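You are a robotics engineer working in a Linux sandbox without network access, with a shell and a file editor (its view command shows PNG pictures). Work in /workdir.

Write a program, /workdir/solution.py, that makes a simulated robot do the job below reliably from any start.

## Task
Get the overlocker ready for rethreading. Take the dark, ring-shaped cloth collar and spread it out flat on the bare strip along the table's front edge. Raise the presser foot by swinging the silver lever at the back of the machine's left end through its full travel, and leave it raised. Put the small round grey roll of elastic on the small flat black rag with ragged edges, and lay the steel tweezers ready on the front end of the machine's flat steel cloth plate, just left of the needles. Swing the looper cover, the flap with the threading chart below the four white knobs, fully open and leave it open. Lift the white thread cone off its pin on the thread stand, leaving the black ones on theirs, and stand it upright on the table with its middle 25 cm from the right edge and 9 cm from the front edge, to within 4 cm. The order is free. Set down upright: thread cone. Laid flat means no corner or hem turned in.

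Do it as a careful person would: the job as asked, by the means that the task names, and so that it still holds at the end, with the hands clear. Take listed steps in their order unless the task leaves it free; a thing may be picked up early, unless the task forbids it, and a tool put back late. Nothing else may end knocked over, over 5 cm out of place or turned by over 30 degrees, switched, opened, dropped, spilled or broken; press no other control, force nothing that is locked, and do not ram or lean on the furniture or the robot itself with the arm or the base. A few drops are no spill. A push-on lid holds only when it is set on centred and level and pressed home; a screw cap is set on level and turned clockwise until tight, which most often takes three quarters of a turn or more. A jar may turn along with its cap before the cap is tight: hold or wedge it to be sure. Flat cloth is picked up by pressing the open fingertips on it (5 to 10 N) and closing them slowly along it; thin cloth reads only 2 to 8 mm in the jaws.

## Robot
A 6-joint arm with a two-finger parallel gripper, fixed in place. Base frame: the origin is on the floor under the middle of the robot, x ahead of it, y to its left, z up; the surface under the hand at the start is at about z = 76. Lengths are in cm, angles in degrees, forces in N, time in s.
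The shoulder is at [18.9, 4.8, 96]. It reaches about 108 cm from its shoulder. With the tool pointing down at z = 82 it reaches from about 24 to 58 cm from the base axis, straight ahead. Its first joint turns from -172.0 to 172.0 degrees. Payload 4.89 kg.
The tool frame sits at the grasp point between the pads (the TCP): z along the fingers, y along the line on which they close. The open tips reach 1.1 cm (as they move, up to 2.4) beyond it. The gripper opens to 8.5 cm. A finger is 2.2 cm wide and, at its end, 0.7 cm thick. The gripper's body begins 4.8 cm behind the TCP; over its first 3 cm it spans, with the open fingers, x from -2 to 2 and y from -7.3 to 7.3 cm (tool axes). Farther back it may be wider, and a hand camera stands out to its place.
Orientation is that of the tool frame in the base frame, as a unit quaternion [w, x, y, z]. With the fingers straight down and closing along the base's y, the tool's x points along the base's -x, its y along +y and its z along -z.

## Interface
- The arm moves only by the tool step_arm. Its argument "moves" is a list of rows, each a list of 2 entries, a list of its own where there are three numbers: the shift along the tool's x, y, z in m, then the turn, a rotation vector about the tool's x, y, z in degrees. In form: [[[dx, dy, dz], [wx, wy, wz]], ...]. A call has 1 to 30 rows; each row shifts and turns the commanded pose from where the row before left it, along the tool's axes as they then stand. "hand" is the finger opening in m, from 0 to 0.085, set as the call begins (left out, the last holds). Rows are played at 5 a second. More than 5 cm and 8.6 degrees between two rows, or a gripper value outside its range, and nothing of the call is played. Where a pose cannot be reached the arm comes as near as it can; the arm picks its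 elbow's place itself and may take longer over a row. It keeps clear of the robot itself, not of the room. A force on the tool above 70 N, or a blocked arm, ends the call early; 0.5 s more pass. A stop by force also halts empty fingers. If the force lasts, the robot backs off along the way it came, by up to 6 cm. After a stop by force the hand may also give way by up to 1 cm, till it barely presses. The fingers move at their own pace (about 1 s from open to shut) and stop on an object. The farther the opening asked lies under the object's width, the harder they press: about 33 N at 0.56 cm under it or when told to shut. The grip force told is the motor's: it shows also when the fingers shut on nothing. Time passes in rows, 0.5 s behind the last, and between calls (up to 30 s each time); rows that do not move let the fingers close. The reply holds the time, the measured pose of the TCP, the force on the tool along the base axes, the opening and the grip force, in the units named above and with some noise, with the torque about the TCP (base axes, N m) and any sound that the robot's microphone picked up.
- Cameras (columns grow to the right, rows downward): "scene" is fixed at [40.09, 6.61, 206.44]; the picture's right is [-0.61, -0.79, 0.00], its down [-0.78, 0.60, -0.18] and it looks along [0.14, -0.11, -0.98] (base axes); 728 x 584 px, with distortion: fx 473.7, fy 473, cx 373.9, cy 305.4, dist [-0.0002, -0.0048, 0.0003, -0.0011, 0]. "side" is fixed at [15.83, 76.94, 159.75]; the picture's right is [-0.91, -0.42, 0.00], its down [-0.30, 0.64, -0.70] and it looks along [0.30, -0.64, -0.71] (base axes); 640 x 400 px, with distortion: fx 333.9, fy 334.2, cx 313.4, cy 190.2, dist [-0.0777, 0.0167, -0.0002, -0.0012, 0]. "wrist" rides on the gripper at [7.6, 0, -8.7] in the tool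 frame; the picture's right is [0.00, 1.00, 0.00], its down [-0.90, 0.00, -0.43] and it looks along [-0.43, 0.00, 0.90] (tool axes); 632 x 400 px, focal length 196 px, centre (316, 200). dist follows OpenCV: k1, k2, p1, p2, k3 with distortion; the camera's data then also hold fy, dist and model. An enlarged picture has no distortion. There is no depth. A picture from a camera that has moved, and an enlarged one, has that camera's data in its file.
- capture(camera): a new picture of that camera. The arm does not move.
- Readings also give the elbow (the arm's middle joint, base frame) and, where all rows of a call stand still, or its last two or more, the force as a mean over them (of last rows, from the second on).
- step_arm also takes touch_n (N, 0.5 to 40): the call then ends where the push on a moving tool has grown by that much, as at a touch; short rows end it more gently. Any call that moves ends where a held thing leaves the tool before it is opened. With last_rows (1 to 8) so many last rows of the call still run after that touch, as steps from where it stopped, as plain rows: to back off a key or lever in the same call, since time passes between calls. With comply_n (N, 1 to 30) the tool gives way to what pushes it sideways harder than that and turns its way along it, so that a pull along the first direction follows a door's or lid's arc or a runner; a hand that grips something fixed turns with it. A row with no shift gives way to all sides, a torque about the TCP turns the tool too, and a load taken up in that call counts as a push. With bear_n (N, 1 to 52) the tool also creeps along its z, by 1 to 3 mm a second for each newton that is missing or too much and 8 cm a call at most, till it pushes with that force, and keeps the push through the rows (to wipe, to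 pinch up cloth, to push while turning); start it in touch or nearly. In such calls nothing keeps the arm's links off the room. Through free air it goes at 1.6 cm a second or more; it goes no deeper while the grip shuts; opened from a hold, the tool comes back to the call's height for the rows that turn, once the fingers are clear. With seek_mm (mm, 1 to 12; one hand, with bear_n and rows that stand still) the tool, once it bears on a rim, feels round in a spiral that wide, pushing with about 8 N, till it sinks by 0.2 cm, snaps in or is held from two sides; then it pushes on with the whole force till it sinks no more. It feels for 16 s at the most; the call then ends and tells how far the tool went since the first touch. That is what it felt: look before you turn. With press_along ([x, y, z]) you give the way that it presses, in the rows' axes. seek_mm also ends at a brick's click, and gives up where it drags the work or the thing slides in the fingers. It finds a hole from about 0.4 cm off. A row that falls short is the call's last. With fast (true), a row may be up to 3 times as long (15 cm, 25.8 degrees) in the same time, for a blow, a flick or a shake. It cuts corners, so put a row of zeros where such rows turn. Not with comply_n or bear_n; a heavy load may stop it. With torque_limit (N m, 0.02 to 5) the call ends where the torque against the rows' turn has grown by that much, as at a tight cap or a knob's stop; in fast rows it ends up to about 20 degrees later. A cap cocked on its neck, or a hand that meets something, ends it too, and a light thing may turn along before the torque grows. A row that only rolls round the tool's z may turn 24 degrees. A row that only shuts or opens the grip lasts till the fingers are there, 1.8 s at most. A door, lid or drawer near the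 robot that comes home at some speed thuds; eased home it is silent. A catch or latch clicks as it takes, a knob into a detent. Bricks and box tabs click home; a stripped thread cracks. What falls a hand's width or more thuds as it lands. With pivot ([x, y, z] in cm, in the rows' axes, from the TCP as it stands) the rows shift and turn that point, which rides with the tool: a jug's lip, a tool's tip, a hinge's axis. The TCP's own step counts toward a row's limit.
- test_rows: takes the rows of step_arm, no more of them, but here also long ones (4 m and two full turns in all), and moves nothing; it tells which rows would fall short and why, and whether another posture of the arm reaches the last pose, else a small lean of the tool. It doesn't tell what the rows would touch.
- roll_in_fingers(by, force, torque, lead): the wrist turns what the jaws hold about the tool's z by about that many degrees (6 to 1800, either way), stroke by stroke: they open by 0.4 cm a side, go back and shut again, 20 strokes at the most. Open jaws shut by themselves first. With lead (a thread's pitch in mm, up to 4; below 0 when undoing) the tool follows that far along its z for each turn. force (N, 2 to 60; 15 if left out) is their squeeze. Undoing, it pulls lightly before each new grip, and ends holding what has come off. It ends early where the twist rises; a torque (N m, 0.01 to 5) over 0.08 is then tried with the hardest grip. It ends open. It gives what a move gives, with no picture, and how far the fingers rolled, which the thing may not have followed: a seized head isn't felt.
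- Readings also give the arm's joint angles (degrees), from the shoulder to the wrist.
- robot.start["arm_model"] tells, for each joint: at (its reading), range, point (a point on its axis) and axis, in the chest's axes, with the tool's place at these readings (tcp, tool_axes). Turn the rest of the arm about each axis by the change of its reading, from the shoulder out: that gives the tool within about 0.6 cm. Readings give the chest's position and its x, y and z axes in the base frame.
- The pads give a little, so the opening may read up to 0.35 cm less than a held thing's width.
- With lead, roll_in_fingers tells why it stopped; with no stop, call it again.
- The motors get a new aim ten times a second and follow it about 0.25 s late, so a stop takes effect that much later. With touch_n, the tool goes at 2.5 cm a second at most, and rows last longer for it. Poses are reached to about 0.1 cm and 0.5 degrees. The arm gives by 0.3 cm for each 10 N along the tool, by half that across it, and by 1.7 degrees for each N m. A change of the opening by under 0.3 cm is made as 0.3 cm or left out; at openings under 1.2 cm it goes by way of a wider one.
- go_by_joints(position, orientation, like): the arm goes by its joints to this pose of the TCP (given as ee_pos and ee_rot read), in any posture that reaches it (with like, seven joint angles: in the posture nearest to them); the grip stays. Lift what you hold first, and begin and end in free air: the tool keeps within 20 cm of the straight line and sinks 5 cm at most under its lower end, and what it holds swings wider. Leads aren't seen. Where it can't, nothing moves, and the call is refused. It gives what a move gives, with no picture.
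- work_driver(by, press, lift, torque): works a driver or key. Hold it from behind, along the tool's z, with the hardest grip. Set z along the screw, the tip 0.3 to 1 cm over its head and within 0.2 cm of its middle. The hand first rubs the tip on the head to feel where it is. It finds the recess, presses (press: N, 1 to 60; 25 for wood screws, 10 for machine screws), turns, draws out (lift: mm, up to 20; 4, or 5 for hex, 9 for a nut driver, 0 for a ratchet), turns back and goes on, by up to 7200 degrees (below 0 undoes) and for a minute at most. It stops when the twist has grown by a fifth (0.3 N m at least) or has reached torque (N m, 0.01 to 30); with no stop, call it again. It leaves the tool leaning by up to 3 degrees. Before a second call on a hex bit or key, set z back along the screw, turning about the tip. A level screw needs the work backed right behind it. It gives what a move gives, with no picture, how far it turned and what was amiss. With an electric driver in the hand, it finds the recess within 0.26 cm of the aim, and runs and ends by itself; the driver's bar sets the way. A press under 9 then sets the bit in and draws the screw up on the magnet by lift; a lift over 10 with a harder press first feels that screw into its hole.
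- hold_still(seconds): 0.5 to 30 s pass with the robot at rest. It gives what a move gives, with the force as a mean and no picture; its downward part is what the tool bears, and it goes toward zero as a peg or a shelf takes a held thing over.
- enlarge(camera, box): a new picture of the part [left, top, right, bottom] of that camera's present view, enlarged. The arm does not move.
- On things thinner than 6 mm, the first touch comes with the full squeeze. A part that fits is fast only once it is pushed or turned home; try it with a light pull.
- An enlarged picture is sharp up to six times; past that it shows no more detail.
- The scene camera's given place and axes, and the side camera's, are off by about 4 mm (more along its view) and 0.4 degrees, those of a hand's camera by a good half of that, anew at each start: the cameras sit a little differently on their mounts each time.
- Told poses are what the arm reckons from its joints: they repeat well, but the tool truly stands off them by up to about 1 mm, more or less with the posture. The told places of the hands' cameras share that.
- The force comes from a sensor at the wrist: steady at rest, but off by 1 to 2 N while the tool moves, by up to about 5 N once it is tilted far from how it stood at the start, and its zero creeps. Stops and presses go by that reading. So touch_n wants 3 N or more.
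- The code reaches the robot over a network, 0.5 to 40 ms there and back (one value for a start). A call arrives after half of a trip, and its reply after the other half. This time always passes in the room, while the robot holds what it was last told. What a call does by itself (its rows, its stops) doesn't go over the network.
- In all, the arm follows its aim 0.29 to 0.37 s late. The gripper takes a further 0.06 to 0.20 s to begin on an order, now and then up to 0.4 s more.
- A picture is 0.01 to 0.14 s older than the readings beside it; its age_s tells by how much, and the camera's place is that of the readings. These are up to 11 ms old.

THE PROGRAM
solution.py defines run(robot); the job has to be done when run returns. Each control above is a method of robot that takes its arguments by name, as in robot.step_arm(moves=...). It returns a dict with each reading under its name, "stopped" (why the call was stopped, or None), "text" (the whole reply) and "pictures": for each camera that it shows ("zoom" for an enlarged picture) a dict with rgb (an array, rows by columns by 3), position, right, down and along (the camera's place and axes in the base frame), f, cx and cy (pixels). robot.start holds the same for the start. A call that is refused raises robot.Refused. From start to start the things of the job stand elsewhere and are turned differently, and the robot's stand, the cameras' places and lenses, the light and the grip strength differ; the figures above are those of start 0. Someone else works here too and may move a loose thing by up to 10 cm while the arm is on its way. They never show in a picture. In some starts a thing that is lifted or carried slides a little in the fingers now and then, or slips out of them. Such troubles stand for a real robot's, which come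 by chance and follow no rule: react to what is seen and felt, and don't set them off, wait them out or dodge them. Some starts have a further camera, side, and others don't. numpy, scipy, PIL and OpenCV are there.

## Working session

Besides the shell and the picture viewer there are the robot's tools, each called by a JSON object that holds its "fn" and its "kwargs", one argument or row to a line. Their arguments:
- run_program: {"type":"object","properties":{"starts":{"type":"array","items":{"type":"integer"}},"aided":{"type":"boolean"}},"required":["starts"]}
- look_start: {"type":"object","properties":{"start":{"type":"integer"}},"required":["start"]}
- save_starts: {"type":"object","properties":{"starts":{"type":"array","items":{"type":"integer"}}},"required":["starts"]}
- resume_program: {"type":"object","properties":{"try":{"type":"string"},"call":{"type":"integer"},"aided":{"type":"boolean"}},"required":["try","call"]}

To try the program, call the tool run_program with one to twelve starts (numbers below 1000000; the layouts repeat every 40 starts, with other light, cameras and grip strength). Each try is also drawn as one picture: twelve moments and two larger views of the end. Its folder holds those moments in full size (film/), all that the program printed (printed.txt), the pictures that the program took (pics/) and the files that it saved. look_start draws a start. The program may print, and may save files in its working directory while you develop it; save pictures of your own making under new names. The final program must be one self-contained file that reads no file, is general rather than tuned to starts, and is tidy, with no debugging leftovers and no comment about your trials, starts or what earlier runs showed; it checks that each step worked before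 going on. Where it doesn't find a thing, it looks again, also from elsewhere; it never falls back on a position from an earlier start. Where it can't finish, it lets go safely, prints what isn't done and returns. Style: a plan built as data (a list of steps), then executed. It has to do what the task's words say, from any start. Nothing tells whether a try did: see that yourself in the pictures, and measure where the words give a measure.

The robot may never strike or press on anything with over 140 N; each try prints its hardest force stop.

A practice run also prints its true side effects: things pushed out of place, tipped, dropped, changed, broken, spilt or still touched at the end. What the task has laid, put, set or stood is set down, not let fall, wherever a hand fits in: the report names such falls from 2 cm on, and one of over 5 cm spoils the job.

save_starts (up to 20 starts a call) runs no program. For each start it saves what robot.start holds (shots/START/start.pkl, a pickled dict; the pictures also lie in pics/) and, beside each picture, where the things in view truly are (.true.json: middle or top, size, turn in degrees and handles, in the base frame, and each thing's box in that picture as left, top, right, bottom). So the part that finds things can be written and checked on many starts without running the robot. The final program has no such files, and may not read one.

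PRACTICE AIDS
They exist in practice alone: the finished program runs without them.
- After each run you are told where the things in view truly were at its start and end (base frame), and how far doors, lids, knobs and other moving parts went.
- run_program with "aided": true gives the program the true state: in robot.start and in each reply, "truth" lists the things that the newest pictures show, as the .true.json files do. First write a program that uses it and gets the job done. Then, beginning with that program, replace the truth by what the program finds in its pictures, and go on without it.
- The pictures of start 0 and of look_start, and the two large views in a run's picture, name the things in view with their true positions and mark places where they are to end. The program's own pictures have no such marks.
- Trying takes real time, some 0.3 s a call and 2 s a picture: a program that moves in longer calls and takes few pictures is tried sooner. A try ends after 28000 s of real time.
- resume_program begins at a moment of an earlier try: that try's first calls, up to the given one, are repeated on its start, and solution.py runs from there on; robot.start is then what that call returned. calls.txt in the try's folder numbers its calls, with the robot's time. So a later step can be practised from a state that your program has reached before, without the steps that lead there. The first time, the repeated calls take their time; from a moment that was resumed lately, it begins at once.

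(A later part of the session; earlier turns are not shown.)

```bash
cd /workdir; cat dev/src/10_head.py dev/src/20_view.py
```

```text
"""Gets an overlocker ready for rethreading.

Lengths are in cm and angles in degrees. The work frame stands on the table top under the middle of the
machine's row of knobs: x points into the table, y to the left and z up.
"""
from collections import namedtuple

import cv2
import numpy as np
from scipy import ndimage, optimize
from scipy.spatial.transform import Rotation

TABLE_HEIGHT, TABLE_WIDTH = 76.0, 122.0
UP = np.array([0.0, 0.0, 1.0])

# The gripper and its camera, in the tool frame.
CAMERA_PLACE = np.array([7.6, 0.0, -8.7])
CAMERA_AXES = np.array([[0.0, 1.0, 0.0], [-0.9015, 0.0, -0.4327], [-0.4327, 0.0, 0.9015]])
FULL_OPENING = 8.5
CRUISE_HEIGHT = 20.0

# The arm's first axis in the base frame, and how far from it the downward hand works.
ARM_AXIS, NEAREST, FARTHEST = np.array([6.0, 0.0, 0.0]), 29.0, 80.0

# The build of the machine, in the work frame.
KNOB_HEIGHT, KNOB_PITCH = 17.65, 3.2
PLATE_HEIGHT, PLATE_FRONT, PLATE_MIDDLE = 6.5, -2.2, np.array([2.3, 18.0, 6.5])
LEVER_PIVOT, LEVER_TRAVEL = np.array([19.4, 15.7, 19.0]), 40.0
COVER_HINGE, COVER_TRAVEL = np.array([2.7, -2.1, 1.7]), 80.0

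# The sizes of the loose things.
ROLL_RADIUS, ROLL_HEIGHT = 2.0, 1.2
TWEEZERS_LENGTH, TWEEZERS_HEIGHT = 13.7, 0.8
CONE_RADIUS, CONE_GRIP, PIN_HEIGHT = 2.05, 8.0, 14.7
COLLAR_LENGTH, COLLAR_AREA, COLLAR_SPREAD = 16.0, 133.0, 168.0

# Places on the table, from its front right corner.
CONE_GOAL, COLLAR_GOAL, STRIP_DEPTH = np.array([9.0, 25.0, 0.0]), np.array([15.5, 93.0, 0.0]), 25.0


class Trouble(Exception):
    """An attempt at a step went wrong."""


# ---------------------------------------------------------------------------------------------- geometry

def vec(*values):
    return np.array(values, float)


def unit(v):
    return np.asarray(v, float) / np.linalg.norm(v)


def heading(azimuth):
    """The level unit vector (or vectors) of an azimuth."""
    a = np.radians(azimuth)
    return np.stack([np.cos(a), np.sin(a), np.zeros_like(a)], -1)


def azimuth_of(v):
    return float(np.degrees(np.arctan2(v[1], v[0])))


def turn_about(axis, angle):
    return Rotation.from_rotvec(unit(axis) * np.radians(angle)).as_matrix()


def tool_axes(z, x):
    z = unit(z)
    x = unit(x - z * (x @ z))
    return np.c_[x, np.cross(z, x), z]


def lean(azimuth, tilt):
    """The fingers tilted from straight down toward an azimuth, closing level, with the camera behind them."""
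    ahead, t = heading(azimuth), np.radians(tilt)
    return tool_axes(ahead * np.sin(t) - UP * np.cos(t), -ahead * np.cos(t) - UP * np.sin(t))


def upright(closing):
    """The fingers straight down, closing along a level direction, with the least turn of the wrist."""
    return lean((azimuth_of(closing) + 180) % 180 - 90, 0)


def tip_reach(opening):
    """How far the fingertips stand beyond the grasp point."""
    return float(np.interp(opening, [0, 2, 3.5, 5, 7, 8.5], [2.4, 2.38, 2.3, 2.1, 1.65, 1.1]))


def grid(centre, half_x, half_y, step, z):
    """Points of a level rectangle, indexed by x and then by y."""
    x, y = np.meshgrid(np.arange(-half_x, half_x + step / 2, step), np.arange(-half_y, half_y + step / 2, step),
                       indexing="ij")
    return np.dstack([x + centre[0], y + centre[1], np.full(x.shape, float(z))])


def disc(diameter):
    return cv2.getStructuringElement(cv2.MORPH_ELLIPSE, (int(diameter) | 1,) * 2)


def peak(score):
    return np.unravel_index(np.nanargmax(score), score.shape)


def polish(score, start, steps):
    """The arguments near a start for which a score is highest, and that score."""
    simplex = np.asarray(start, float) + np.vstack([np.zeros(len(steps)), np.diag(steps)])
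    best = optimize.minimize(lambda v: -score(v), simplex[0], method="Nelder-Mead",
                             options=dict(initial_simplex=simplex, xatol=0.01, fatol=1e-4))
    return best.x, -best.fun


class Frame:
    """A level frame, given in the robot's base frame."""

    def __init__(self, origin, azimuth=0.0):
        self.origin, self.azimuth, self.axes = np.asarray(origin, float), azimuth, turn_about(UP, azimuth)

    def from_base(self, point):
        return (np.asarray(point, float) - self.origin) @ self.axes

    def to_base(self, point):
        return self.axes @ point + self.origin

    def child(self, origin, azimuth):
        return Frame(self.to_base(origin), self.azimuth + azimuth)


DOWN = lean(0, 0)


# ---------------------------------------------------------------------------------------------- pictures

class View:
    """A picture with its camera's place and axes in a frame."""

    def __init__(self, picture, frame, offset=(0.0, 0.0, 0.0), lowest=np.inf):
        axes = np.array([picture["right"], picture["down"], picture["along"]], float)
        self.eye = frame.from_base(np.asarray(picture["position"], float) + np.asarray(offset) @ axes)
        self.axes = axes @ frame.axes
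        self.focal = vec(picture["f"], picture.get("fy", picture["f"]))
        self.centre = vec(picture["cx"], picture["cy"])
        self.distortion = picture.get("dist")
        self.lowest = lowest
        self.rgb = np.asarray(picture["rgb"], np.float32)
        self.tone = np.log(self.rgb.mean(2) + 10)

    def sample(self, points, image=None):
        """What the picture (its log brightness by default) shows at points; NaN where they are out of view."""
        local = (np.asarray(points, float) - self.eye) @ self.axes.T
        depth = np.maximum(local[..., 2], 1e-3)
        x, y = local[..., 0] / depth, local[..., 1] / depth
        hidden = ~(y <= self.lowest)
        if self.distortion is not None:
            k1, k2, p1, p2, k3 = self.distortion
            r = x * x + y * y
            gain = 1 + k1 * r + k2 * r * r + k3 * r ** 3
            hidden |= r > 2
            x, y = (x * gain + 2 * p1 * x * y + p2 * (r + 2 * x * x),
                    y * gain + p1 * (r + 2 * y * y) + 2 * p2 * x * y)
        u, v = (np.where(hidden, -9, c + f * w) for c, f, w in zip(self.centre, self.focal, (x, y)))
        image = self.tone if image is None else image
        return ndimage.map_coordinates(image, [v.ravel(), u.ravel()], order=1, cval=np.nan).reshape(u.shape)

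    def ray(self, u, v):
        return unit(np.append((vec(u, v) - self.centre) / self.focal, 1) @ self.axes)

    def at_height(self, u, v, z):
        ray = self.ray(u, v)
        return self.eye + ray * (z - self.eye[2]) / ray[2]


def crossing(eyes, rays):
    """The point nearest to some rays."""
    across = [np.eye(3) - np.outer(ray, ray) for ray in rays]
    return np.linalg.solve(sum(across), sum(m @ eye for m, eye in zip(across, eyes)))


def camera_offset(picture):
    """How far the wrist camera stands off its told place (right, down, along), from the open fingertips."""
    gap_depth, edge_depth, edge_slope = 12.3, 11.7, 0.158
    xs, ys = np.arange(-0.5, 0.5, 0.001), np.arange(0.02, 0.36, 0.001)
    u, v = np.meshgrid(picture["cx"] + picture["f"] * xs, picture["cy"] + picture["f"] * ys)
    grey = ndimage.map_coordinates(picture["rgb"].mean(2), [v, u], order=1, mode="nearest")
    dark = cv2.morphologyEx((grey < 0.65 * np.median(grey[:100])).astype(np.uint8), cv2.MORPH_OPEN, np.ones((15, 15)))
    inner, top = [], []
    for side in (1, -1):
        finger = dark[:, ::side][:, :300]
        row = np.argmax(finger.sum(1) > 30)
        columns = np.flatnonzero(finger[row:row + 140].sum(0) > 10)
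        if not len(columns):
            return None
        inner.append(xs[::side][columns[-1]])
        top.append(ys[row])
    depth = FULL_OPENING / (inner[1] - inner[0])
    along = gap_depth - depth
    offset = vec(-np.mean(inner) * depth, edge_slope * edge_depth - np.mean(top) * (edge_depth - along), along)
    return offset if abs(top[0] - top[1]) < 0.015 and np.all(np.abs(offset) < [1.0, 1.0, 1.8]) else None


def find_table(view):
    """The table's azimuth and the distances of its front and right edge in a view; None for an edge not seen."""
    step = 0.25
    points = grid((30, -10), 80, 120, step, 0)
    tone = cv2.GaussianBlur(view.sample(points, np.log(view.rgb.min(2) + 8)), (0, 0), 1.2)
    gx, gy = (np.nan_to_num(g) / step for g in np.gradient(tone))
    strength = np.hypot(gx, gy)
    edge = strength > 0.15
    points, weight, facing = points[edge], np.minimum(strength[edge], 0.5), np.degrees(np.arctan2(gy, gx))[edge]
    bins = np.arange(-130, 130, 0.1)
    places = bins[:-1] + 0.05

    def longest_edge(azimuth, allowed, among=True):
        chosen = (np.cos(np.radians(facing - azimuth)) > 0.97) & among
        lengths = np.histogram(points[chosen] @ heading(azimuth), bins, weights=weight[chosen])[0]
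        lengths = ndimage.gaussian_filter1d(lengths, 3) * allowed * step * step / 0.05
        return lengths.max(), azimuth, places[lengths.argmax()]

    near = (places > 8) & (places < 45)
    azimuth = max(longest_edge(a, near) for a in np.arange(-80.0, 80.0))[1]
    length, azimuth, front = max(longest_edge(azimuth + a, near) for a in np.arange(-1, 1, 0.05))
    depth = points @ heading(azimuth) - front
    side_length, _, right = longest_edge(azimuth + 90, places < -10, (depth > 1) & (depth < 45))
    return azimuth, front if length > 30 else None, right if side_length > 18 else None


def find_knobs(view):
    """The rays to the brass dots of the four knobs, from right to left, or None."""
    rgb = cv2.GaussianBlur(view.rgb, (0, 0), 1.0)
    warmth = np.log((rgb[..., 0] + 10) / (rgb[..., 2] + 10))
    warmth = cv2.morphologyEx(warmth, cv2.MORPH_TOPHAT, disc(25))
    count, _, stats, centres = cv2.connectedComponentsWithStats((warmth > 0.3).astype(np.uint8))
    pixels = [centres[i] for i in range(1, count) if 12 < stats[i, 4] < 400 and stats[i, 2:4].max() < 28]
    places = np.array([view.at_height(*pixel, KNOB_HEIGHT) for pixel in pixels])
    rows = []
    for first in places:
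        for last in places:
            if last[1] - first[1] > 7 and abs(np.linalg.norm(last - first) - 3 * KNOB_PITCH) < 0.8:
                misses = np.linalg.norm(np.linspace(first, last, 4)[:, None] - places, axis=2)
                rows.append((misses.min(1).max(), tuple(misses.argmin(1))))
    if not rows or min(rows)[0] > 0.25:
        return None
    return [view.ray(*pixels[i]) for i in min(rows)[1]]


def dark_patches(view, points, level=0.45):
    """Masks of the dark patches among a grid of points, the largest first."""
    grey = view.sample(points, view.rgb.mean(2))
    if np.isnan(grey).all():
        return []
    labels, count = ndimage.label(grey < level * np.nanpercentile(grey, 75))
    sizes = np.bincount(labels.ravel())[1:]
    return [labels == i + 1 for i in np.argsort(-sizes)[:min(count, 6)]]


def is_cut_off(mask, view, points):
    """Whether a patch runs out of the grid or out of the view."""
    seen = ndimage.binary_erosion(~np.isnan(view.sample(points)), iterations=2)
    return bool((mask & ~seen).any())


def find_rag(view, centre, half):
    """The middle of a small black patch that lies free on the table, or None."""
    step = 0.2
    points = grid(centre, half, 1.5 * half, step, 0.2)
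    for mask in dark_patches(view, points):
        whole = ndimage.binary_fill_holes(cv2.morphologyEx(mask.astype(np.uint8), cv2.MORPH_CLOSE, disc(5)))
        inside = ndimage.distance_transform_edt(whole) * step
        solid = (whole.sum() - mask.sum()) * step ** 2 < 22
        if 60 < whole.sum() * step ** 2 < 220 and inside.max() > 3 and solid and not is_cut_off(mask, view, points):
            return points[inside > 0.8 * inside.max()].mean(0) * [1, 1, 0]
    return None


def find_roll(view, centre, half, floor=0.0):
    """The place of the roll, known by its rim and the pale ring on its top, or None."""
    spokes = heading(np.arange(0.0, 360.0, 15.0))

    def likeness(places):
        hub, ring, top, beyond = (view.sample(places[..., None, :] + spokes * r) for r in (1.15, 1.5, 1.82, 2.5))
        pale = np.clip(ring - np.maximum(hub, top), -0.1, 0.12) / 0.12
        rim = np.clip(np.abs(beyond - top), 0, 0.25) / 0.25
        return np.nan_to_num(pale * rim, nan=-0.3).mean(-1)

    points = grid(centre, half, 1.5 * half, 0.15, floor + ROLL_HEIGHT)
    place, score = polish(lambda v: likeness(vec(*v, floor + ROLL_HEIGHT)), points[peak(likeness(points))][:2], [0.1, 0.1])
    return vec(*place, floor) if score > 0.4 else None


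def find_tweezers(view, centre, half, floor=0.0, azimuths=np.arange(0.0, 180.0, 2.0)):
    """The middle of the tweezers and the direction from there to their heel, or None."""
    step, z = 0.1, floor + TWEEZERS_HEIGHT / 2
    points = grid(centre, 1.5 * half, 1.5 * half, step, z)
    tone = view.sample(points)
    seen = ~np.isnan(tone)
    tone = cv2.GaussianBlur(tone[tuple(ndimage.distance_transform_edt(~seen, return_indices=True)[1])], (0, 0), 0.7)
    dark = np.clip(cv2.morphologyEx(tone, cv2.MORPH_BLACKHAT, disc(2.2 / step)) - 0.04, 0, 0.25) / 0.25 * seen
    dark = dark.astype(np.float32)
    size, length = len(dark), round(TWEEZERS_LENGTH / step)
    guesses = []
    for azimuth in azimuths:
        spin = cv2.getRotationMatrix2D((size // 2, size // 2), -azimuth, 1)
        band = cv2.blur(cv2.warpAffine(dark, spin, (size, size)), (7, 1))
        ridge = band - np.minimum(np.roll(band, 13, 1), np.roll(band, -13, 1))
        part = cv2.blur(ridge, (1, length // 5))
        parts = np.array([np.roll(part, k * (length // 5), 0) for k in range(-3, 4)])
        score = (parts[1:-1].mean(0) + parts[1:-1].min(0) - np.abs(parts[0]) / 2 - np.abs(parts[-1]) / 2) / 2
        i, j = peak(score)
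        column, row = cv2.invertAffineTransform(spin) @ vec(j, i, 1)
        guesses.append((score[i, j], points[0, 0, 0] + row * step, points[0, 0, 1] + column * step, azimuth))

    stations = np.linspace(-0.485, 0.485, 40)[:, None] * TWEEZERS_LENGTH
    spread = np.interp(stations, [-6.85, -3.0, 5.4], [0.52, 0.55, 0.1])

    def likeness(pose):
        middle, along, across = vec(*pose[:2], z), heading(pose[2]), heading(pose[2] + 90)

        def darkness(ahead, aside):
            index = (middle + ahead * along + aside * across - points[0, 0])[:, :2] / step
            return ndimage.map_coordinates(dark, index.T, order=1)

        blades = np.mean([darkness(stations, side * spread + nudge) for side in (1, -1) for nudge in (-0.1, 0.1)])
        flanks = np.mean([darkness(stations, side * (spread + 0.6)) for side in (1, -1)])
        ends = np.mean([darkness(stations[k] * np.linspace(1.04, 1.2, 8)[:, None], side * spread[k])
                        for k in (0, -1) for side in (1, -1)])
        return blades - 0.6 * flanks - 0.25 * ends

    ridge_score, x, y, azimuth = max(guesses)
    pose, score = max((polish(likeness, [x, y, azimuth + flip], [0.3, 0.3, 2]) for flip in (0, 180)), key=lambda r: r[1])
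    if ridge_score < 0.2 or score < 0.3:
        return None
    return vec(*pose[:2], floor), heading(pose[2])


def cone_likeness(view, feet, axis=UP):
    """How well a pale cone with a black foot ring fits a view, for places of its foot."""
    feet = np.asarray(feet, float)[..., None, :]
    toward = view.eye - feet
    toward = toward - (toward @ axis)[..., None] * axis
    toward /= np.linalg.norm(toward, axis=-1, keepdims=True)
    aside = np.cross(axis, toward)

    def tone(height, radius, angles):
        a = np.radians(angles)[:, None]
        return view.sample(feet + axis * height + radius * (toward * np.cos(a) + aside * np.sin(a)))

    def contrast(bright, dark):
        return np.nan_to_num(np.clip(bright - dark, -0.3, 0.9) / 0.9).mean(-1)

    front, sides = np.linspace(-65, 65, 7), vec(-90, 90)
    ring = tone(0.3, CONE_RADIUS, front)
    body = np.min([tone(h, 2.1, front / 2) for h in (2.5, 4.0, 5.5)], axis=0)
    return (contrast(tone(1.0, 2.2, front), ring) + contrast(tone(-0.35, CONE_RADIUS, front), ring)
            + contrast(tone(0.2, CONE_RADIUS + 0.3, sides), tone(0.25, CONE_RADIUS, sides * 0.75))
            + contrast(body, ring)) / 4


def find_cone(views, centre, half, heights):
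    """The foot of the upright pale cone as seen in some views, or None."""
    def likeness(feet):
        return np.min([cone_likeness(view, feet) for view in views], axis=0)

    feet = np.array([grid(centre, half, half, 0.3, z) for z in heights])
    foot, score = polish(lambda v: np.mean([cone_likeness(view, v) for view in views]), feet[peak(likeness(feet))],
                         [0.2, 0.2, 0.1])
    return foot if likeness(foot) > 0.6 else None


def clutter(view, points):
    """How much there is to see, other than bare table, at some points."""
    middle = points.reshape(-1, 3).mean(0)
    bare = np.nanpercentile(view.sample(grid(middle, 4, 4, 0.2, 0)), 75)
    return float(np.nan_to_num(np.clip(bare - view.sample(points) - 0.15, 0, 0.3) / 0.3, nan=0.5).mean())


def finger_marks(place, closing, opening):
    """Points of the table that the two fingertips would come down on."""
    aside, out = np.meshgrid(np.linspace(-1.4, 1.4, 15), np.linspace(0, 1.0, 6) + opening / 2)
    return np.array([place + side * out[..., None] * closing + aside[..., None] * np.cross(UP, closing)
                     for side in (1, -1)])


def find_draped_band(view):
    """Where a band of dark cloth crosses the front end of the cloth plate, or None."""
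    step = 0.05
    points = grid((PLATE_FRONT + 0.9, PLATE_MIDDLE[1] - 0.5), 0.2, 6.5, step, PLATE_HEIGHT + 0.1)
    grey = view.sample(points, view.rgb.mean(2)).mean(0)
    labels, count = ndimage.label(grey < 0.5 * np.nanpercentile(grey, 75))
    for label in range(1, count + 1):
        band = points[len(points) // 2, labels == label]
        if len(band) * step > 1.2:
            return band[min(len(band) // 2, round(1.5 / step))]
    return None


class Cloth:
    """The outline of the collar as seen from above."""
    STEP = 0.1

    def __init__(self, mask, points):
        whole = ndimage.binary_fill_holes(mask)
        self.area, self.spread = mask.sum() * self.STEP ** 2, whole.sum() * self.STEP ** 2
        self.middle = points[mask].mean(0) * [1, 1, 0]
        self.bulk = np.average(points[mask], axis=0, weights=ndimage.distance_transform_edt(mask)[mask] ** 3)
        self.hole = points[whole & ~mask].mean(0) if self.spread - self.area > 2.5 else None
        contour = max(cv2.findContours(mask.astype(np.uint8), cv2.RETR_EXTERNAL, cv2.CHAIN_APPROX_NONE)[0], key=len)
        self.rim = points[contour[:, 0, 1], contour[:, 0, 0]]
        smooth = ndimage.gaussian_filter1d(self.rim, 12, axis=0, mode="wrap")
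        normals = np.cross(np.roll(smooth, -3, 0) - np.roll(smooth, 3, 0), UP)
        normals *= np.sign(np.sum(normals * (self.rim - self.middle)))
        self.normals = normals / (np.linalg.norm(normals, axis=1, keepdims=True) + 1e-9)

    def is_flat(self, share):
        return self.spread > share * COLLAR_SPREAD and self.area > share * COLLAR_AREA

    def narrow_end(self):
        """The direction from the middle to the thin end of the ring, or None where its hole does not show."""
        if self.hole is None:
            return None
        tip = self.rim[np.linalg.norm(self.rim - self.hole, axis=1).argmax()]
        return unit(unit(self.hole - self.bulk) + unit(self.hole - tip))


def find_collar(view, centre, half, table):
    """The dark cloth of the collar's size nearest to a place, and whether it runs out of the view; or None."""
    points = grid(centre, half, 1.3 * half, Cloth.STEP, 0.4)
    depth, along, _ = np.moveaxis(table.from_base(points), -1, 0)
    beyond = (depth < 0.7) | (along > TABLE_WIDTH - 0.7)
    found = []
    for mask in dark_patches(view, np.where(beyond[..., None], np.nan, points)):
        if 25 < mask.sum() * Cloth.STEP ** 2 < 1.2 * COLLAR_AREA:
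            found.append((Cloth(mask, points), is_cut_off(mask, view, points)))
    return min(found, key=lambda f: np.linalg.norm(f[0].middle[:2] - centre[:2]) + 15 * f[1], default=None)
```

```bash
cd /workdir; cat dev/src/30_hand.py dev/src/40_job.py | head -420
```

```text
# ---------------------------------------------------------------------------------------------- the hand

class Hand:
    """Moves the gripper through poses (place, axes) of a frame and takes pictures with its camera."""
    STILL = [[0, 0, 0], [0, 0, 0]]

    def __init__(self, robot):
        self.robot, self.reading = robot, robot.start
        self.frame = Frame(TABLE_HEIGHT * UP)
        self.camera_offset = np.zeros(3)
        self.loaded = False
        self.way_out = []

    @property
    def place(self):
        return self.frame.from_base(self.reading["ee_pos"])

    @property
    def axes(self):
        w, x, y, z = self.reading["ee_rot"]
        return self.frame.axes.T @ Rotation.from_quat([x, y, z, w]).as_matrix()

    @property
    def opening(self):
        return self.reading["opening"]

    def reach_to(self, point):
        """The level distance of a point from the arm's first axis."""
        return np.linalg.norm((point - self.frame.from_base(ARM_AXIS))[..., :2], axis=-1)

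    def rows(self, way, step, turn=8.4):
        place, axes, rows = self.place, self.axes, []
        for goal, goal_axes in way:
            spin = Rotation.from_matrix(axes.T @ goal_axes).as_rotvec()
            count = int(np.ceil(max(np.linalg.norm(goal - place) / step, np.degrees(np.linalg.norm(spin)) / turn)))
            for _ in range(count):
                rows.append([(axes.T @ (goal - place) / count / 100).tolist(), np.degrees(spin / count).tolist()])
                axes = axes @ Rotation.from_rotvec(spin / count).as_matrix()
            place = goal
        return rows or [self.STILL]

    def can_reach(self, *way):
        return "would fall short" not in self.robot.test_rows(moves=self.rows(way, 15, 25)[:30])["text"]

    def play(self, rows, opening=None, **options):
        """Plays rows; returns whether they ended at a touch."""
        if opening is not None:
            options["hand"] = opening / 100
        for first in range(0, len(rows), 30):
            self.reading = self.robot.step_arm(moves=rows[first:first + 30], **options)
            reason = self.reading["stopped"]
            if reason and "touch_n" in options and "as was asked" in reason:
                return True
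            if reason:
                raise Trouble(reason)
        return False

    def move(self, *way, step=4.9, opening=None):
        """Goes through free air."""
        self.play(self.rows(way, step), opening)
        if np.linalg.norm(self.place - way[-1][0]) > 1.5:
            raise Trouble("a pose was out of reach")

    def feel(self, *way, force=4.0, step=0.5):
        """Goes slowly until the push has grown by a force; returns whether it did."""
        return self.play(self.rows(way, step), touch_n=force)

    def shift(self, *offsets, step=2.0):
        self.move(*[(self.place + offset, self.axes) for offset in offsets], step=step)

    def lower(self, depth, force=4.0, step=0.5):
        return self.feel((self.place - depth * UP, self.axes), force=force, step=step)

    def wait(self, rows=2, opening=None, press=None):
        """Stands still, for the fingers to move; with press, bearing down with that force."""
        options = {"bear_n": press, "press_along": (-UP @ self.axes).tolist()} if press else {}
        self.play([self.STILL] * rows, opening, **options)

    def grip(self, thinnest, thickest, opening=0.0, press=None):
        self.wait(4, opening, press)
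        if not thinnest < self.opening < thickest:
            raise Trouble(f"the fingers closed to {self.opening:.2f} cm, which is not the thing")
        self.loaded = True

    def release(self, opening, press=None):
        self.loaded = False
        self.wait(3, opening, press)

    def travel(self, *way, opening=None):
        """Goes to the first pose over the top of everything that is on the front of the table, then on."""
        here, there = self.place, way[0][0]
        if np.linalg.norm((there - here)[:2]) > 12:
            ends = [(here, self.axes), way[0]]
            over = [(vec(p[0], p[1], max(p[2], CRUISE_HEIGHT)), axes) for p, axes in ends]
            line = np.linspace(over[0][0], over[1][0], 9)
            closest = self.reach_to(line).argmin()
            if 0 < closest < 8 and self.reach_to(line[closest]) < NEAREST + 3:
                over.insert(1, (line[closest] + vec(NEAREST + 7 - self.reach_to(line[closest]), 0, 0), DOWN))
            way = over + list(way)
        self.move(*way, opening=opening)

    def enter(self, *way, opening=None):
        """Goes in close to the machine by a way that withdraw takes back."""
        self.way_out = list(way[::-1])
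        self.travel(*way, opening=opening)

    def withdraw(self):
        way, self.way_out = self.way_out, []
        if way:
            self.move(*way)

    def let_go(self):
        """Sets down whatever is still held, opens a little and backs off to free air."""
        self.wait()
        if self.loaded and self.opening > 0.1:
            self.lower(self.place[2] - 1.5, step=1.0)
        self.release(min(FULL_OPENING, self.opening + 2.5))
        self.feel((self.place - 7 * self.axes[:, 2] + 2 * UP, self.axes), force=15, step=1.0)
        self.withdraw()
        self.travel((vec(-17, np.clip(self.place[1], -25, 50), CRUISE_HEIGHT + 4), DOWN))

    def zoom(self, target, half, lowest=0.07):
        """An enlarged wrist picture of what lies within half (1.6 times that sideways) of a target."""
        x, y, depth = CAMERA_AXES @ ((target - self.place) @ self.axes - CAMERA_PLACE)
        u, v, size = 316 + 196 * x / depth, 200 + 196 * y / depth, 196 * half / depth
        box = np.clip([u - 1.58 * size, v - size, u + 1.58 * size, v + size], 0, [632, 400, 632, 400])
        picture = self.robot.enlarge(camera="wrist", box=[int(b) for b in box])["pictures"]["zoom"]
        return View(picture, self.frame, self.camera_offset, lowest)

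    @staticmethod
    def viewpoint(target, distance, azimuth, elevation):
        """The pose from which the camera sees a target clear of the fingers."""
        axes = lean(azimuth, 80 - elevation)
        sight = heading(azimuth) * np.cos(np.radians(elevation)) - UP * np.sin(np.radians(elevation))
        return target - distance * sight - axes @ CAMERA_PLACE, axes

    def look(self, target, half, distance, azimuth=0, elevation=80):
        self.travel(self.viewpoint(target, distance, azimuth, elevation))
        return self.zoom(target, half)

    def look_down(self, target, half):
        """Looks at a part of the table from above, keeping off the machine and within reach."""
        place, axes = self.viewpoint(target, 2.7 * half, 0, 80)
        place[0] = min(place[0], -11 if place[1] > -18 else -5)
        while self.reach_to(place) < NEAREST:
            place[0] += 1
        while self.reach_to(place) > FARTHEST:
            place[1] += np.sign(self.frame.from_base(ARM_AXIS)[1] - place[1])
        self.travel((place, axes))
        return self.zoom(target, half)


# ---------------------------------------------------------------------------------------------- the steps

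class Job:
    """The hand, and what has been learned of the workplace."""

    def __init__(self, robot):
        self.robot, self.hand = robot, Hand(robot)
        self.table = None
        self.seen = {}
        self.lever_before = None
        self.at_stop = set()
        self.collar_lays = 0
        self.cone_tries = 0
        self.random = np.random.default_rng(0)

    def on_table(self, x, y):
        return self.table.to_base(vec(x, y, 0))

    def last_seen(self, name):
        return [self.seen[name]] if name in self.seen else []

    def search(self, name, finder, close_half):
        """Finds a loose thing on the table and looks at it from near by; returns what was found and the view."""
        spots = [vec(-15, -2, 0), vec(-15, -26, 0), vec(-15, 24, 0)]
        spots += [self.on_table(13, y) for y in (45, 20, 70, 95)]
        for spot in self.last_seen(name) + spots:
            found = finder(self.hand.look_down(spot, 14), spot, 14)
            if found is not None:
                self.seen[name] = spot = np.atleast_2d(found)[0]
                view = self.hand.look_down(spot, close_half)
                found = finder(view, spot, close_half)
                if found is not None:
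                    return found, view
        raise Trouble(f"the {name} was not found")


# The workplace

def find_table_corner(job):
    hand, scene = job.hand, job.robot.start["pictures"]["scene"]
    base = Frame(TABLE_HEIGHT * UP)
    for aside in (15, 35, -10, None):
        azimuth, front, right = find_table(View(scene, base))
        if front is not None and right is not None:
            return base.child(heading(azimuth) * front + heading(azimuth + 90) * right, azimuth)
        if aside is not None:
            hand.frame = base.child(np.zeros(3), azimuth if front is not None else 0)
            hand.move((vec(40, hand.place[1], hand.place[2]), hand.axes), (vec(40, aside, hand.place[2]), DOWN))
            scene = job.robot.capture(camera="scene")["pictures"]["scene"]
    raise Trouble("the table's edges were not found")


def calibrate_camera(hand):
    hand.move((vec(20, hand.place[1], hand.place[2]), hand.axes), opening=FULL_OPENING)
    for y in (80, 92, 68):
        hand.travel((vec(17, y, 26), DOWN), (vec(17, y, 14), DOWN))
        offset = camera_offset(hand.robot.enlarge(camera="wrist", box=[211, 180, 421, 313])["pictures"]["zoom"])
        if offset is not None:
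            hand.camera_offset = offset
            return


def find_machine(hand):
    for x, y in ((42, 45), (42, 70), (42, 25), (42, 90)):
        first = hand.look(vec(x, y, 14), 13, 28, 0, 32)
        rays = find_knobs(first)
        if rays is None:
            continue
        row = np.mean([first.eye + ray * (KNOB_HEIGHT - first.eye[2]) / ray[2] for ray in rays], axis=0)
        views = [hand.look(row - 3 * UP, 8, 25, azimuth, 32) for azimuth in (0, -35)]
        rays = [find_knobs(view) for view in views]
        if all(found is not None for found in rays):
            dots = np.array([crossing([view.eye for view in views], pair) for pair in zip(*rays)])
            askew = azimuth_of(dots[-1] - dots[0]) - 90
            return hand.frame.child(dots.mean(0) * [1, 1, 0], askew / 2 if abs(askew) < 1.5 else askew)
    raise Trouble("the machine's knobs were not found")


def survey(job):
    hand = job.hand
    hand.frame = table = find_table_corner(job)
    calibrate_camera(hand)
    hand.frame = machine = find_machine(hand)
    job.table = Frame(machine.from_base(table.origin), table.azimuth - machine.azimuth)


def workplace_is_known(job):
    return job.table is not None


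# The roll of elastic

def locate_rag(job):
    spots = [vec(-5, -24, 0), job.on_table(22, 22), job.on_table(22, 50)]
    for spot in job.last_seen("rag") + spots:
        view = job.hand.look_down(spot, 14)
        rag = find_rag(view, spot, 14)
        if rag is not None:
            job.seen["rag"] = rag
            return rag, view
    raise Trouble("the rag was not found")


def put_roll_on_rag(job):
    hand, opening = job.hand, 6.0
    roll, view = job.search("roll", find_roll, 7)
    closing = min(heading(np.arange(0.0, 180.0, 15.0)),
                  key=lambda d: clutter(view, finger_marks(roll, d, opening)) + 0.08 * abs(d[0]))
    axes = upright(closing) if roll[0] < -6 else lean(0, 15)
    at = roll + 0.3 * UP - axes[:, 2] * tip_reach(2 * ROLL_RADIUS)
    hand.move((at + 7 * UP, axes), (at + 2 * UP, axes), opening=opening)
    if hand.feel((at, axes)) and hand.place[2] > at[2] + 0.3:
        raise Trouble("the fingers came down on something beside the roll")
    hand.grip(3.2, 4.5)
    hand.shift(4 * UP)
    over = locate_rag(job)[0] + (at - roll)
    hand.move((over + 8 * UP, axes), (over + 2.5 * UP, axes), step=3)
    if not hand.lower(3.5, force=3, step=0.4):
        raise Trouble("the roll met nothing to lie on")
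    hand.release(5.5)
    hand.shift(7 * UP)
    job.seen["roll"] = job.seen["rag"]


def roll_is_on_rag(job):
    rag, view = locate_rag(job)
    roll = find_roll(view, rag, 5, floor=0.2)
    return roll is not None and np.linalg.norm((roll - rag)[:2]) < 2.5


# The collar

PLATE_GATE = (vec(-18, 19, 22), DOWN)


def look_at_plate(hand):
    hand.enter(PLATE_GATE)
    return hand.look(PLATE_MIDDLE, 7.5, 22, 0, 50)


def pinch(hand, point, axes):
    """Presses the slightly open fingertips on cloth and closes them on it."""
    opening = 2.4
    at = point - tip_reach(opening) * axes[:, 2] - (0.66 * axes[:, 0] if axes[2, 2] > -0.99 else 0)
    hand.move((at + 6 * UP, axes), (at + 2.5 * UP, axes), opening=opening)
    if not hand.lower(3.5):
        raise Trouble("there was nothing under the fingers to pinch")
    hand.wait(3, press=6)
    hand.grip(0.08, 1.6, press=6)


def lay_out(job, side, run, sweep, step):
    """Lowers the hanging collar on to the strip while drawing it along, so that it trails out flat."""
    hand, along, across = job.hand, side * job.table.axes[:, 1], job.table.axes[:, 0]
    end = job.table.to_base(COLLAR_GOAL) + 6.5 * along + 3.6 * UP - across * sweep / 2
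    start = end - along * run * COLLAR_LENGTH + (COLLAR_LENGTH - 1.1) * UP
    hand.move((start + 3 * UP, DOWN), (start, DOWN), step=4)
    way = []
    for done in np.linspace(0, 1, 9)[1:]:
        swept = max(0, 2 * done - 1)
        way.append((start + (end - start) * done + across * sweep * swept,
                    lean(-side * swept * np.degrees(np.arctan(sweep / 14)), 0)))
    hand.move(*way, step=step)
    hand.lower(2)
    hand.release(2.4, press=4)
    hand.shift(4 * UP)
    job.collar_lays += 1
    job.seen["collar"] = job.table.to_base(COLLAR_GOAL)


def locate_collar(job):
    spots = [job.table.to_base(COLLAR_GOAL), vec(-12, 22, 0), job.on_table(15, 65), vec(-12, 45, 0), vec(-15, 0, 0)]
    for spot in job.last_seen("collar") + spots:
        for _ in range(2):
            found = find_collar(job.hand.look_down(spot, 13), spot, 13, job.table)
            if found is None:
                break
            cloth, cut_off = found
            spot = cloth.middle
            if not cut_off and all(np.linalg.norm(spot - rag) > 6 for rag in job.last_seen("rag")):
                job.seen["collar"] = spot
                return cloth
    raise Trouble("the collar was not found")


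def choose_hem(job, cloth):
    """A place to take the collar by and the outward direction there: its thin end if that shows."""
    narrow = cloth.narrow_end()
    wanted = heading(job.random.uniform(0, 360) if narrow is None else azimuth_of(narrow) + job.random.normal(0, 6))
    outward = cloth.rim - (cloth.middle if narrow is None else cloth.hole)
    outward[:, 2] = 0
    distance = np.linalg.norm(outward, axis=1)
    outward /= distance[:, None]
    awkward = (job.hand.reach_to(cloth.rim) < 26.5) | (cloth.rim[:, 0] > -6)
    best = np.argmax(outward @ wanted + (0.15 * distance if narrow is None else 0) - 5 * awkward)
    direction = unit(outward[best] + cloth.normals[best])
    return cloth.rim[best] * [1, 1, 0] - 1.2 * direction + 0.2 * UP, direction


def spread_collar(job):
    hand = job.hand
    band = None if job.collar_lays else find_draped_band(look_at_plate(hand))
    if band is not None:
        pinch(hand, band, lean(0, 30))
        hand.shift(vec(-1, 1, 5), vec(-5, 3, 13), step=1.5)
        hand.way_out = []
        lay_out(job, -1, run=1.3, sweep=6.5, step=2)
        return
    hand.withdraw()
    hem, outward = choose_hem(job, locate_collar(job))
    axes = upright(outward)
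    pinch(hand, hem, axes)
    hand.shift(19 * UP, step=3)
    lay_out(job, np.sign(outward @ axes[:, 1]), run=1.7, sweep=0, step=3.5)


def collar_is_spread(job):
    cloth = locate_collar(job)
    depth = job.table.from_base(cloth.rim)[:, 0]
    on_strip = depth.min() > 1 and depth.max() < STRIP_DEPTH + 0.5
    return on_strip and cloth.is_flat(0.955 if job.collar_lays < 12 else 0.935)


# The tweezers

TWEEZERS_AZIMUTH = 54.0


def pick_tweezers(job):
    """Takes the tweezers where the fingers have room; returns how far from their middle, along the tool's x."""
    hand, opening = job.hand, 2.2
    (middle, heel), view = job.search("tweezers", find_tweezers, 9)
    across = np.cross(UP, heel)
    axes = upright(across)
    offsets = sorted((0.0, 4.7, 2.5, -2.5, -4.5), key=lambda offset: clutter(
        view, finger_marks(middle + offset * heel, across, opening)) + 0.015 * abs(offset - 0.5))
    for offset in offsets:
        at = middle + offset * heel + (tip_reach(opening) + 0.17) * UP
        hand.move((at + 5 * UP, axes), (at + 2.5 * UP, axes), opening=opening)
        if not hand.feel((at, axes), step=0.4) or hand.place[2] < at[2] + 0.2:
            hand.grip(0.12, 1.3)
            return offset * float(heel @ axes[:, 0])
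        hand.shift(3 * UP)
    raise Trouble("the fingers found no room beside the tweezers")


def lay_tweezers_on_plate(job):
    hand = job.hand
    offset = pick_tweezers(job)
    hand.shift(4 * UP, step=1.5)
    hand.move((hand.place + vec(-3, 0, 5), DOWN))
    axes = tool_axes(lean(TWEEZERS_AZIMUTH - 90, 25)[:, 2], heading(TWEEZERS_AZIMUTH) * (1 if offset > 0 else -1))
    at = PLATE_MIDDLE + vec(-0.1, 0.3, 0.45) + offset * axes[:, 0] - 2.4 * axes[:, 2]
    hand.move((vec(-16, 6, 13), DOWN))
    hand.enter((vec(-15, 17, 14), DOWN), (vec(-11, 19, 13), axes))
    hand.move((at + 2.5 * UP, axes), step=3)
    if not hand.lower(3.5, force=3, step=0.3):
        raise Trouble("the tweezers met nothing to lie on")
    hand.shift(0.15 * UP)
    hand.release(1.8)
    hand.shift(UP - 3 * axes[:, 2], step=1.5)
    hand.withdraw()
    del job.seen["tweezers"]


def tweezers_are_on_plate(job):
    view = look_at_plate(job.hand)
```

```bash
cd /workdir; cat dev/src/30_hand.py dev/src/40_job.py | tail -n +421; cat dev/devlog.py; cat dev/an2.py
```

```text
    job.hand.withdraw()
    found = find_tweezers(view, PLATE_MIDDLE, 7, PLATE_HEIGHT, np.arange(-18.0, 19.0, 2.0) + TWEEZERS_AZIMUTH)
    return found is not None and np.linalg.norm(found[0] - PLATE_MIDDLE) < 3.5


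# The presser foot's lever

LEVER_GATE = (vec(-14, 33, 28), DOWN)


def lever_picture(hand):
    """The log brightness over the space that the lever's handle swings through."""
    hand.enter(LEVER_GATE)
    view = hand.look(LEVER_PIVOT + vec(0, 5, -2), 5, 30, -35, 25)
    swing, radius = np.meshgrid(np.radians(np.arange(-6.0, 47.0)), np.arange(4.0, 7.0, 0.1))
    tone = view.sample(LEVER_PIVOT + np.dstack([0 * swing, radius * np.cos(swing), -radius * np.sin(swing)]))
    return tone - np.median(tone)


def raise_presser_foot(job):
    hand, axes = job.hand, lean(-90, 10)

    def pad(angle):
        """The pose in which the shut fingertips lie on the handle at an angle of its swing."""
        return LEVER_PIVOT + turn_about([-1, 0, 0], angle) @ vec(0, 6.2, 0.5) - tip_reach(0) * axes[:, 2], axes

    if job.lever_before is None:
        job.lever_before = lever_picture(hand)
    hand.enter(LEVER_GATE, (vec(-4, 33, 28), axes), (LEVER_PIVOT + vec(0, 11, 9), axes), opening=0)
    hand.move(pad(-15), step=2)
    touched = hand.feel(*[pad(angle) for angle in range(-10, 56, 5)], force=12)
    if touched and hand.place[2] < pad(LEVER_TRAVEL - 8)[0][2]:
        job.at_stop.add("lever")
    hand.shift(vec(0, 2, 2))
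    hand.withdraw()


def presser_foot_is_raised(job):
    if "lever" not in job.at_stop:
        return False
    change = np.abs(lever_picture(job.hand) - job.lever_before)
    job.hand.withdraw()
    return min(change[:, :13].mean(), change[:, -13:].mean()) > 0.08


# The looper cover

def on_cover(angle, up, out):
    """A point of the cover, given from its hinge, with the cover opened by an angle."""
    return COVER_HINGE + turn_about([0, -1, 0], angle) @ vec(out, 0, up)


def cover_is_ajar(job):
    """Whether the dark panel behind the cover shows in place of the pale chart."""
    view = job.hand.look(vec(0, 1, 8), 10, 28, 0, 32)
    y, z = np.meshgrid(np.arange(-4.0, 6.0, 0.2), np.arange(6.0, 9.0, 0.2))
    panel = np.nanmedian(view.sample(np.dstack([np.full(y.shape, 4.5), y, z])))
    return panel < np.percentile(view.tone, 75) - 0.8


def pull_cover_ajar(hand):
    axes = lean(0, 58)

    def tab(angle, out):
        return on_cover(angle, 11.45, out) + 1.1 * axes[:, 0] - 2.3 * axes[:, 2], axes

    hand.move(tab(0, -7), tab(0, -1.2), opening=5)
    if not hand.feel(tab(0, 1), step=0.3):
        raise Trouble("the cover was not where the fingers felt for it")
    out = hand.place[0] - tab(0, 0)[0][0] - 0.2
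    hand.move(tab(0, out))
    hand.grip(2.8, 4.0, opening=2)
    hand.loaded = False
    hand.feel(*[tab(angle, out - angle / 80) for angle in range(3, 34, 3)], force=25, step=0.7)
    hand.release(5)
    hand.shift(vec(-3, 0, 4))


def open_cover(job):
    hand, axes = job.hand, lean(0, 40)

    def rim(angle, depth):
        return on_cover(angle, 11.7, 2.4) - 1.1 * axes[:, 0] + (depth - tip_reach(0)) * axes[:, 2], axes

    if not cover_is_ajar(job):
        pull_cover_ajar(hand)
    hand.move(rim(27, -2), opening=0)
    hand.feel(rim(27, 1.3), force=5)
    touched = hand.feel(*[rim(angle, 1.3) for angle in range(30, 92, 3)], force=12, step=0.7)
    if touched and hand.place[2] < rim(COVER_TRAVEL - 6, 1.3)[0][2]:
        job.at_stop.add("cover")
    hand.shift(vec(0.5, 0, 1.5), vec(-4, 0, 9))


def cover_is_open(job):
    return "cover" in job.at_stop and cover_is_ajar(job)


# The thread cone

STAND_GATE = (vec(-14, -18, 30), lean(-20, 55))


def locate_cone_on_stand(hand):
    hand.enter(STAND_GATE)
    for target in (vec(14, -32, 23), vec(20, -20, 23), vec(8, -42, 23)):
        views = [hand.look(target, 11.5, 33, azimuth, 15) for azimuth in (-15, -45)]
        foot = find_cone(views, target, 10, np.arange(15.0, 17.1, 0.5))
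        if foot is not None:
            return foot
    return None


def grip_cone(hand, foot, axes):
    at = foot + CONE_GRIP * UP
    hand.move((at - 9 * axes[:, 2], axes), opening=8)
    if hand.feel((at - 0.3 * axes[:, 2], axes), force=5, step=1):
        raise Trouble("the fingers met something on their way round the cone")
    hand.grip(3.3, 4.7, opening=3)


def cone_in_hand(hand):
    """The held cone's foot and its axis, which may have slid and tipped between the fingers."""
    at, across = hand.place + 0.3 * hand.axes[:, 2], hand.axes[:, 1]
    view = hand.zoom(at - 6 * UP, 9, lowest=np.inf)

    def pose(v):
        axis = turn_about(across, v[1]) @ UP
        return at - axis * v[0] + across * v[2], axis

    def likeness(v):
        return float(cone_likeness(view, *pose(v)))

    guess = max(((length, tilt, 0) for length in np.arange(5.0, 12.5, 0.25) for tilt in np.arange(-40.0, 41.0, 4.0)),
                key=likeness)
    best, score = polish(likeness, guess, [0.15, 2, 0.1])
    return pose(best if score > 0.45 else (CONE_GRIP, 0, 0))


def lift_cone_off_pin(job, foot):
    hand, lift = job.hand, (PIN_HEIGHT + 1.1) * UP
    at = foot + CONE_GRIP * UP
    grips = [(0, 67), (-10, 67), (-20, 69), (-32, 73)]
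    grips = [grip for grip in grips[:-1] if hand.can_reach((at, lean(*grip)), (at + lift + UP, lean(*grip)))] + grips[-1:]
    azimuth, tilt = grips[job.cone_tries % len(grips)]
    job.cone_tries += 1
    axes = lean(azimuth, tilt)
    grip_cone(hand, foot, axes)
    at = hand.place
    if hand.feel((at + lift, axes), force=12, step=1.5):
        raise Trouble("the cone or its thread caught on the way up")
    slid = foot[2] + lift[2] - cone_in_hand(hand)[0][2]
    if slid > 0.5:
        lift = lift + min(slid, 3) * UP
        hand.feel((at + lift, axes), force=12)
    aside = lean(-55, tilt)
    way = [(at + lift + vec(-2, -1.5, 0), axes), (at + lift + vec(-4, -2.5, -3.8), lean(0.85 * azimuth - 8, tilt)),
           (at + vec(-7, -2.5, 8), lean(0.6 * azimuth - 22, tilt)), (at + vec(-11, -1.5, 7), aside)]
    if hand.feel(way[0], force=6):
        hand.move((at + lift, axes))
        raise Trouble("the cone did not come clear of its pin")
    hand.move(*way[1:], step=1.5)
    hand.way_out = []
    hand.feel((hand.place - 11 * vec(0.62, 0.68, 0.38), aside), force=30)
    return tilt


def cone_goal(job):
    """Where the cone is to stand, and the azimuth along which the arm reaches it well."""
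    goal = job.table.to_base(CONE_GOAL)
    return goal, float(np.interp(job.hand.reach_to(goal), [29, 43, 60], [40, 25, 10]))


def locate_cone_on_table(job):
    goal, facing = cone_goal(job)
    for aside in (0, -20):
        foot = find_cone([job.hand.look(goal + 3 * UP, 9, 26, facing + aside, 48)], goal, 7, [0.0])
        if foot is not None:
            return foot * [1, 1, 0]
    return None


def stand_cone_on_table(job):
    hand, (goal, facing) = job.hand, cone_goal(job)
    foot = locate_cone_on_table(job) if job.cone_tries else None
    if foot is not None:
        tilt = 67
        grip_cone(hand, foot, lean(facing, tilt))
        hand.shift(3 * UP)
    else:
        foot = locate_cone_on_stand(hand)
        if foot is None:
            raise Trouble("the white cone was not found")
        tilt = lift_cone_off_pin(job, foot)
        hand.move((vec(-12, -33, 18), lean((facing - 55) / 2, tilt)), step=3)
    hand.move((goal + vec(9, -5, 15), lean(facing, tilt)), (goal + 14 * UP, lean(facing, tilt)), step=3)
    foot, axis = cone_in_hand(hand)
    upend = Rotation.from_rotvec(np.cross(axis, UP)).as_matrix() if axis[2] < 0.99 else np.eye(3)
    hand.move((goal + 2 * UP + upend @ (hand.place - foot), upend @ hand.axes), step=2)
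    if not hand.lower(5, force=3, step=0.4):
        raise Trouble("the cone met nothing to stand on")
    hand.release(7.5)
    back = -unit(hand.axes[:, 2] * [1, 1, 0])
    hand.shift(5 * back + 2 * UP, 6 * back + 10 * UP)


def cone_stands_at_goal(job):
    foot = locate_cone_on_table(job)
    return foot is not None and np.linalg.norm(foot - cone_goal(job)[0]) < 2.5


# ---------------------------------------------------------------------------------------------- the plan

Step = namedtuple("Step", "goal act check tries")

SURVEY = Step("find the table and the machine", survey, workplace_is_known, 3)
PLAN = [
    Step("put the roll of elastic on the rag", put_roll_on_rag, roll_is_on_rag, 6),
    Step("spread the collar flat on the front strip", spread_collar, collar_is_spread, 40),
    Step("lay the tweezers on the cloth plate", lay_tweezers_on_plate, tweezers_are_on_plate, 6),
    Step("raise the presser foot", raise_presser_foot, presser_foot_is_raised, 3),
    Step("open the looper cover", open_cover, cover_is_open, 3),
    Step("stand the white cone on the table", stand_cone_on_table, cone_stands_at_goal, 5),
]


def attempt(job, goal, *actions):
    """Runs actions and gives the last one's result; where one goes wrong, lets go safely and gives False."""
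    try:
        return [action(job) for action in actions][-1]
    except Exception as trouble:
        print(f"{goal}: {trouble!r}")
    try:
        job.hand.let_go()
    except (Trouble, job.robot.Refused) as trouble:
        print(f"backing off: {trouble!r}")
    return False


def carry_out(job, step):
    """Acts and checks until the step has worked or its tries are used up."""
    return any(attempt(job, step.goal, step.act, step.check) for _ in range(step.tries))


def run(robot):
    job, undone = Job(robot), PLAN
    if carry_out(job, SURVEY):
        for step in PLAN:
            carry_out(job, step)
        undone = [step for step in PLAN if not (attempt(job, step.goal, step.check) or carry_out(job, step))]
    print("Not done: " + "; ".join(step.goal for step in undone) if undone else "All done.")


# dev logging
import pickle as _pk, functools as _ft, time as _tm, traceback as _tb
np.set_printoptions(precision=2,suppress=True,linewidth=200)
def note(*a): open('log.txt','a').write(' '.join(str(x) for x in a)+'\n')
_H={}
def _wrap(name):
    f=globals()[name]
    def g(*a,**k):
        r=f(*a,**k); s=r
        if name=='find_collar' and r is not None: s='area %.0f spread %.0f mid %s cut %s'%(r[0].area,r[0].spread,r[0].middle,r[1])
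        if name=='find_knobs': s=r is not None
        note('   ',name,'#%d'%_H.get('n',0),s); return r
    globals()[name]=g
for _n in 'camera_offset find_table find_knobs find_rag find_roll find_tweezers find_cone find_draped_band find_collar cone_in_hand pick_tweezers cover_is_ajar'.split(): _wrap(_n)
_zoom=Hand.zoom
def _z(self,*a,**k):
    v=_zoom(self,*a,**k); _H['n']=_H.get('n',0)+1
    w=View.__new__(View); w.__dict__.update(v.__dict__); d=dict(v.__dict__); d['rgb']=cv2.imencode('.jpg',v.rgb[...,::-1].astype(np.uint8),[1,95])[1]; d['tone']=None
    with open('views.pkl','ab') as f: _pk.dump((_H['n'],d,a,self.place,self.axes,self.frame.origin,self.frame.azimuth),f)
    return v
Hand.zoom=_z
_play=Hand.play
def _p(self,rows,opening=None,**o):
    try: return _play(self,rows,opening,**o)
    finally:
        R=self.reading; note('      play',len(rows),opening,{k:v for k,v in o.items() if k!='press_along'} or '',self.place,'F',R['force'],'op',R['opening'],'t',R['clock'],(R['stopped'] or '')[:70])
Hand.play=_p
def _c(step):
    def act(job): note('STEP',step.goal); step.act(job)
    def check(job): r=step.check(job); note('CHECK',step.goal,r); return r
    return step._replace(act=act,check=check)
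PLAN=[_c(s) for s in PLAN]; SURVEY=_c(SURVEY)
from an import *
def seq(n):
    A=load(*n)
    for d in dirs(*n):
        T=[t for t in A if t['d']==d]
        print(d[9:],' '.join((dict(relay='R',first='1',slide='s',pull='p',flap='f',spread='w').get(t['a']['kind'],t['a']['kind'][0]) if 'err' not in t['a'] else '!')+('%.0f'%t['S']['spread'] if not isflat(t['S']) else 'F') for t in T)[:330])
def delta(T,key,title):
    print(title); G={}
    for t in T: G.setdefault(key(t),[]).append(t)
    for k in sorted(G,key=str):
        g=G[k]; d=np.array([t['S']['spread']-t['B']['spread'] for t in g]); print('  %-22s n=%3d before %.0f d %+5.1f up10 %3.0f%% down10 %3.0f%% flat %3.0f%%'%(k,len(g),np.mean([t['B']['spread'] for t in g]),d.mean(),100*(d>10).mean(),100*(d<-10).mean(),100*np.mean([isflat(t['S']) for t in g])))
if __name__=='__main__':
    seq(sys.argv[1:]); T=[t for t in load(*sys.argv[1:]) if t['B'] is not None]
    print('errs',{k:(sum('err' in t['a'] for t in T if t['a']['kind']==k),sum(t['a']['kind']==k for t in T)) for k in set(t['a']['kind'] for t in T)})
    T=[t for t in T if 'err' not in t['a']]
    b=lambda t:'F' if isflat(t['B']) else 'a>60' if t['B']['score']>60 else 'b>45' if t['B']['score']>45 else 'c'
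    delta(T,lambda t:(b(t),t['a']['kind']),'kind')
exec(open('/workdir/dev/fit.py').read().split('def fit_shape')[0])
def til2(S,a=None,txt='',size=150):
    im=til(S,a,'',251)
    if a is not None:
        for p in (COLLAR_HEM,COLLAR_HOLE): cv2.polylines(im,[((p@S['A'].T+S['c']-S['o'])*10)[:,::-1].astype(np.int32)],True,(0,160,0),1)
    im=cv2.resize(im[15:-15,15:-15],(size,size),interpolation=cv2.INTER_AREA); cv2.putText(im,txt,(2,11),0,0.36,(200,0,0),1); return im
def pairsheet(T,cols=12,size=150):
    sheet([x for t in T for x in (til2(t['B'],t['a'],'%s %.0f s%.0f'%(t['a']['kind'],t['B']['spread'],t['B']['score']),size),til2(t['S'],None,'-> %.0f/%.0f'%(t['S']['area'],t['S']['spread']),size))],cols)
```

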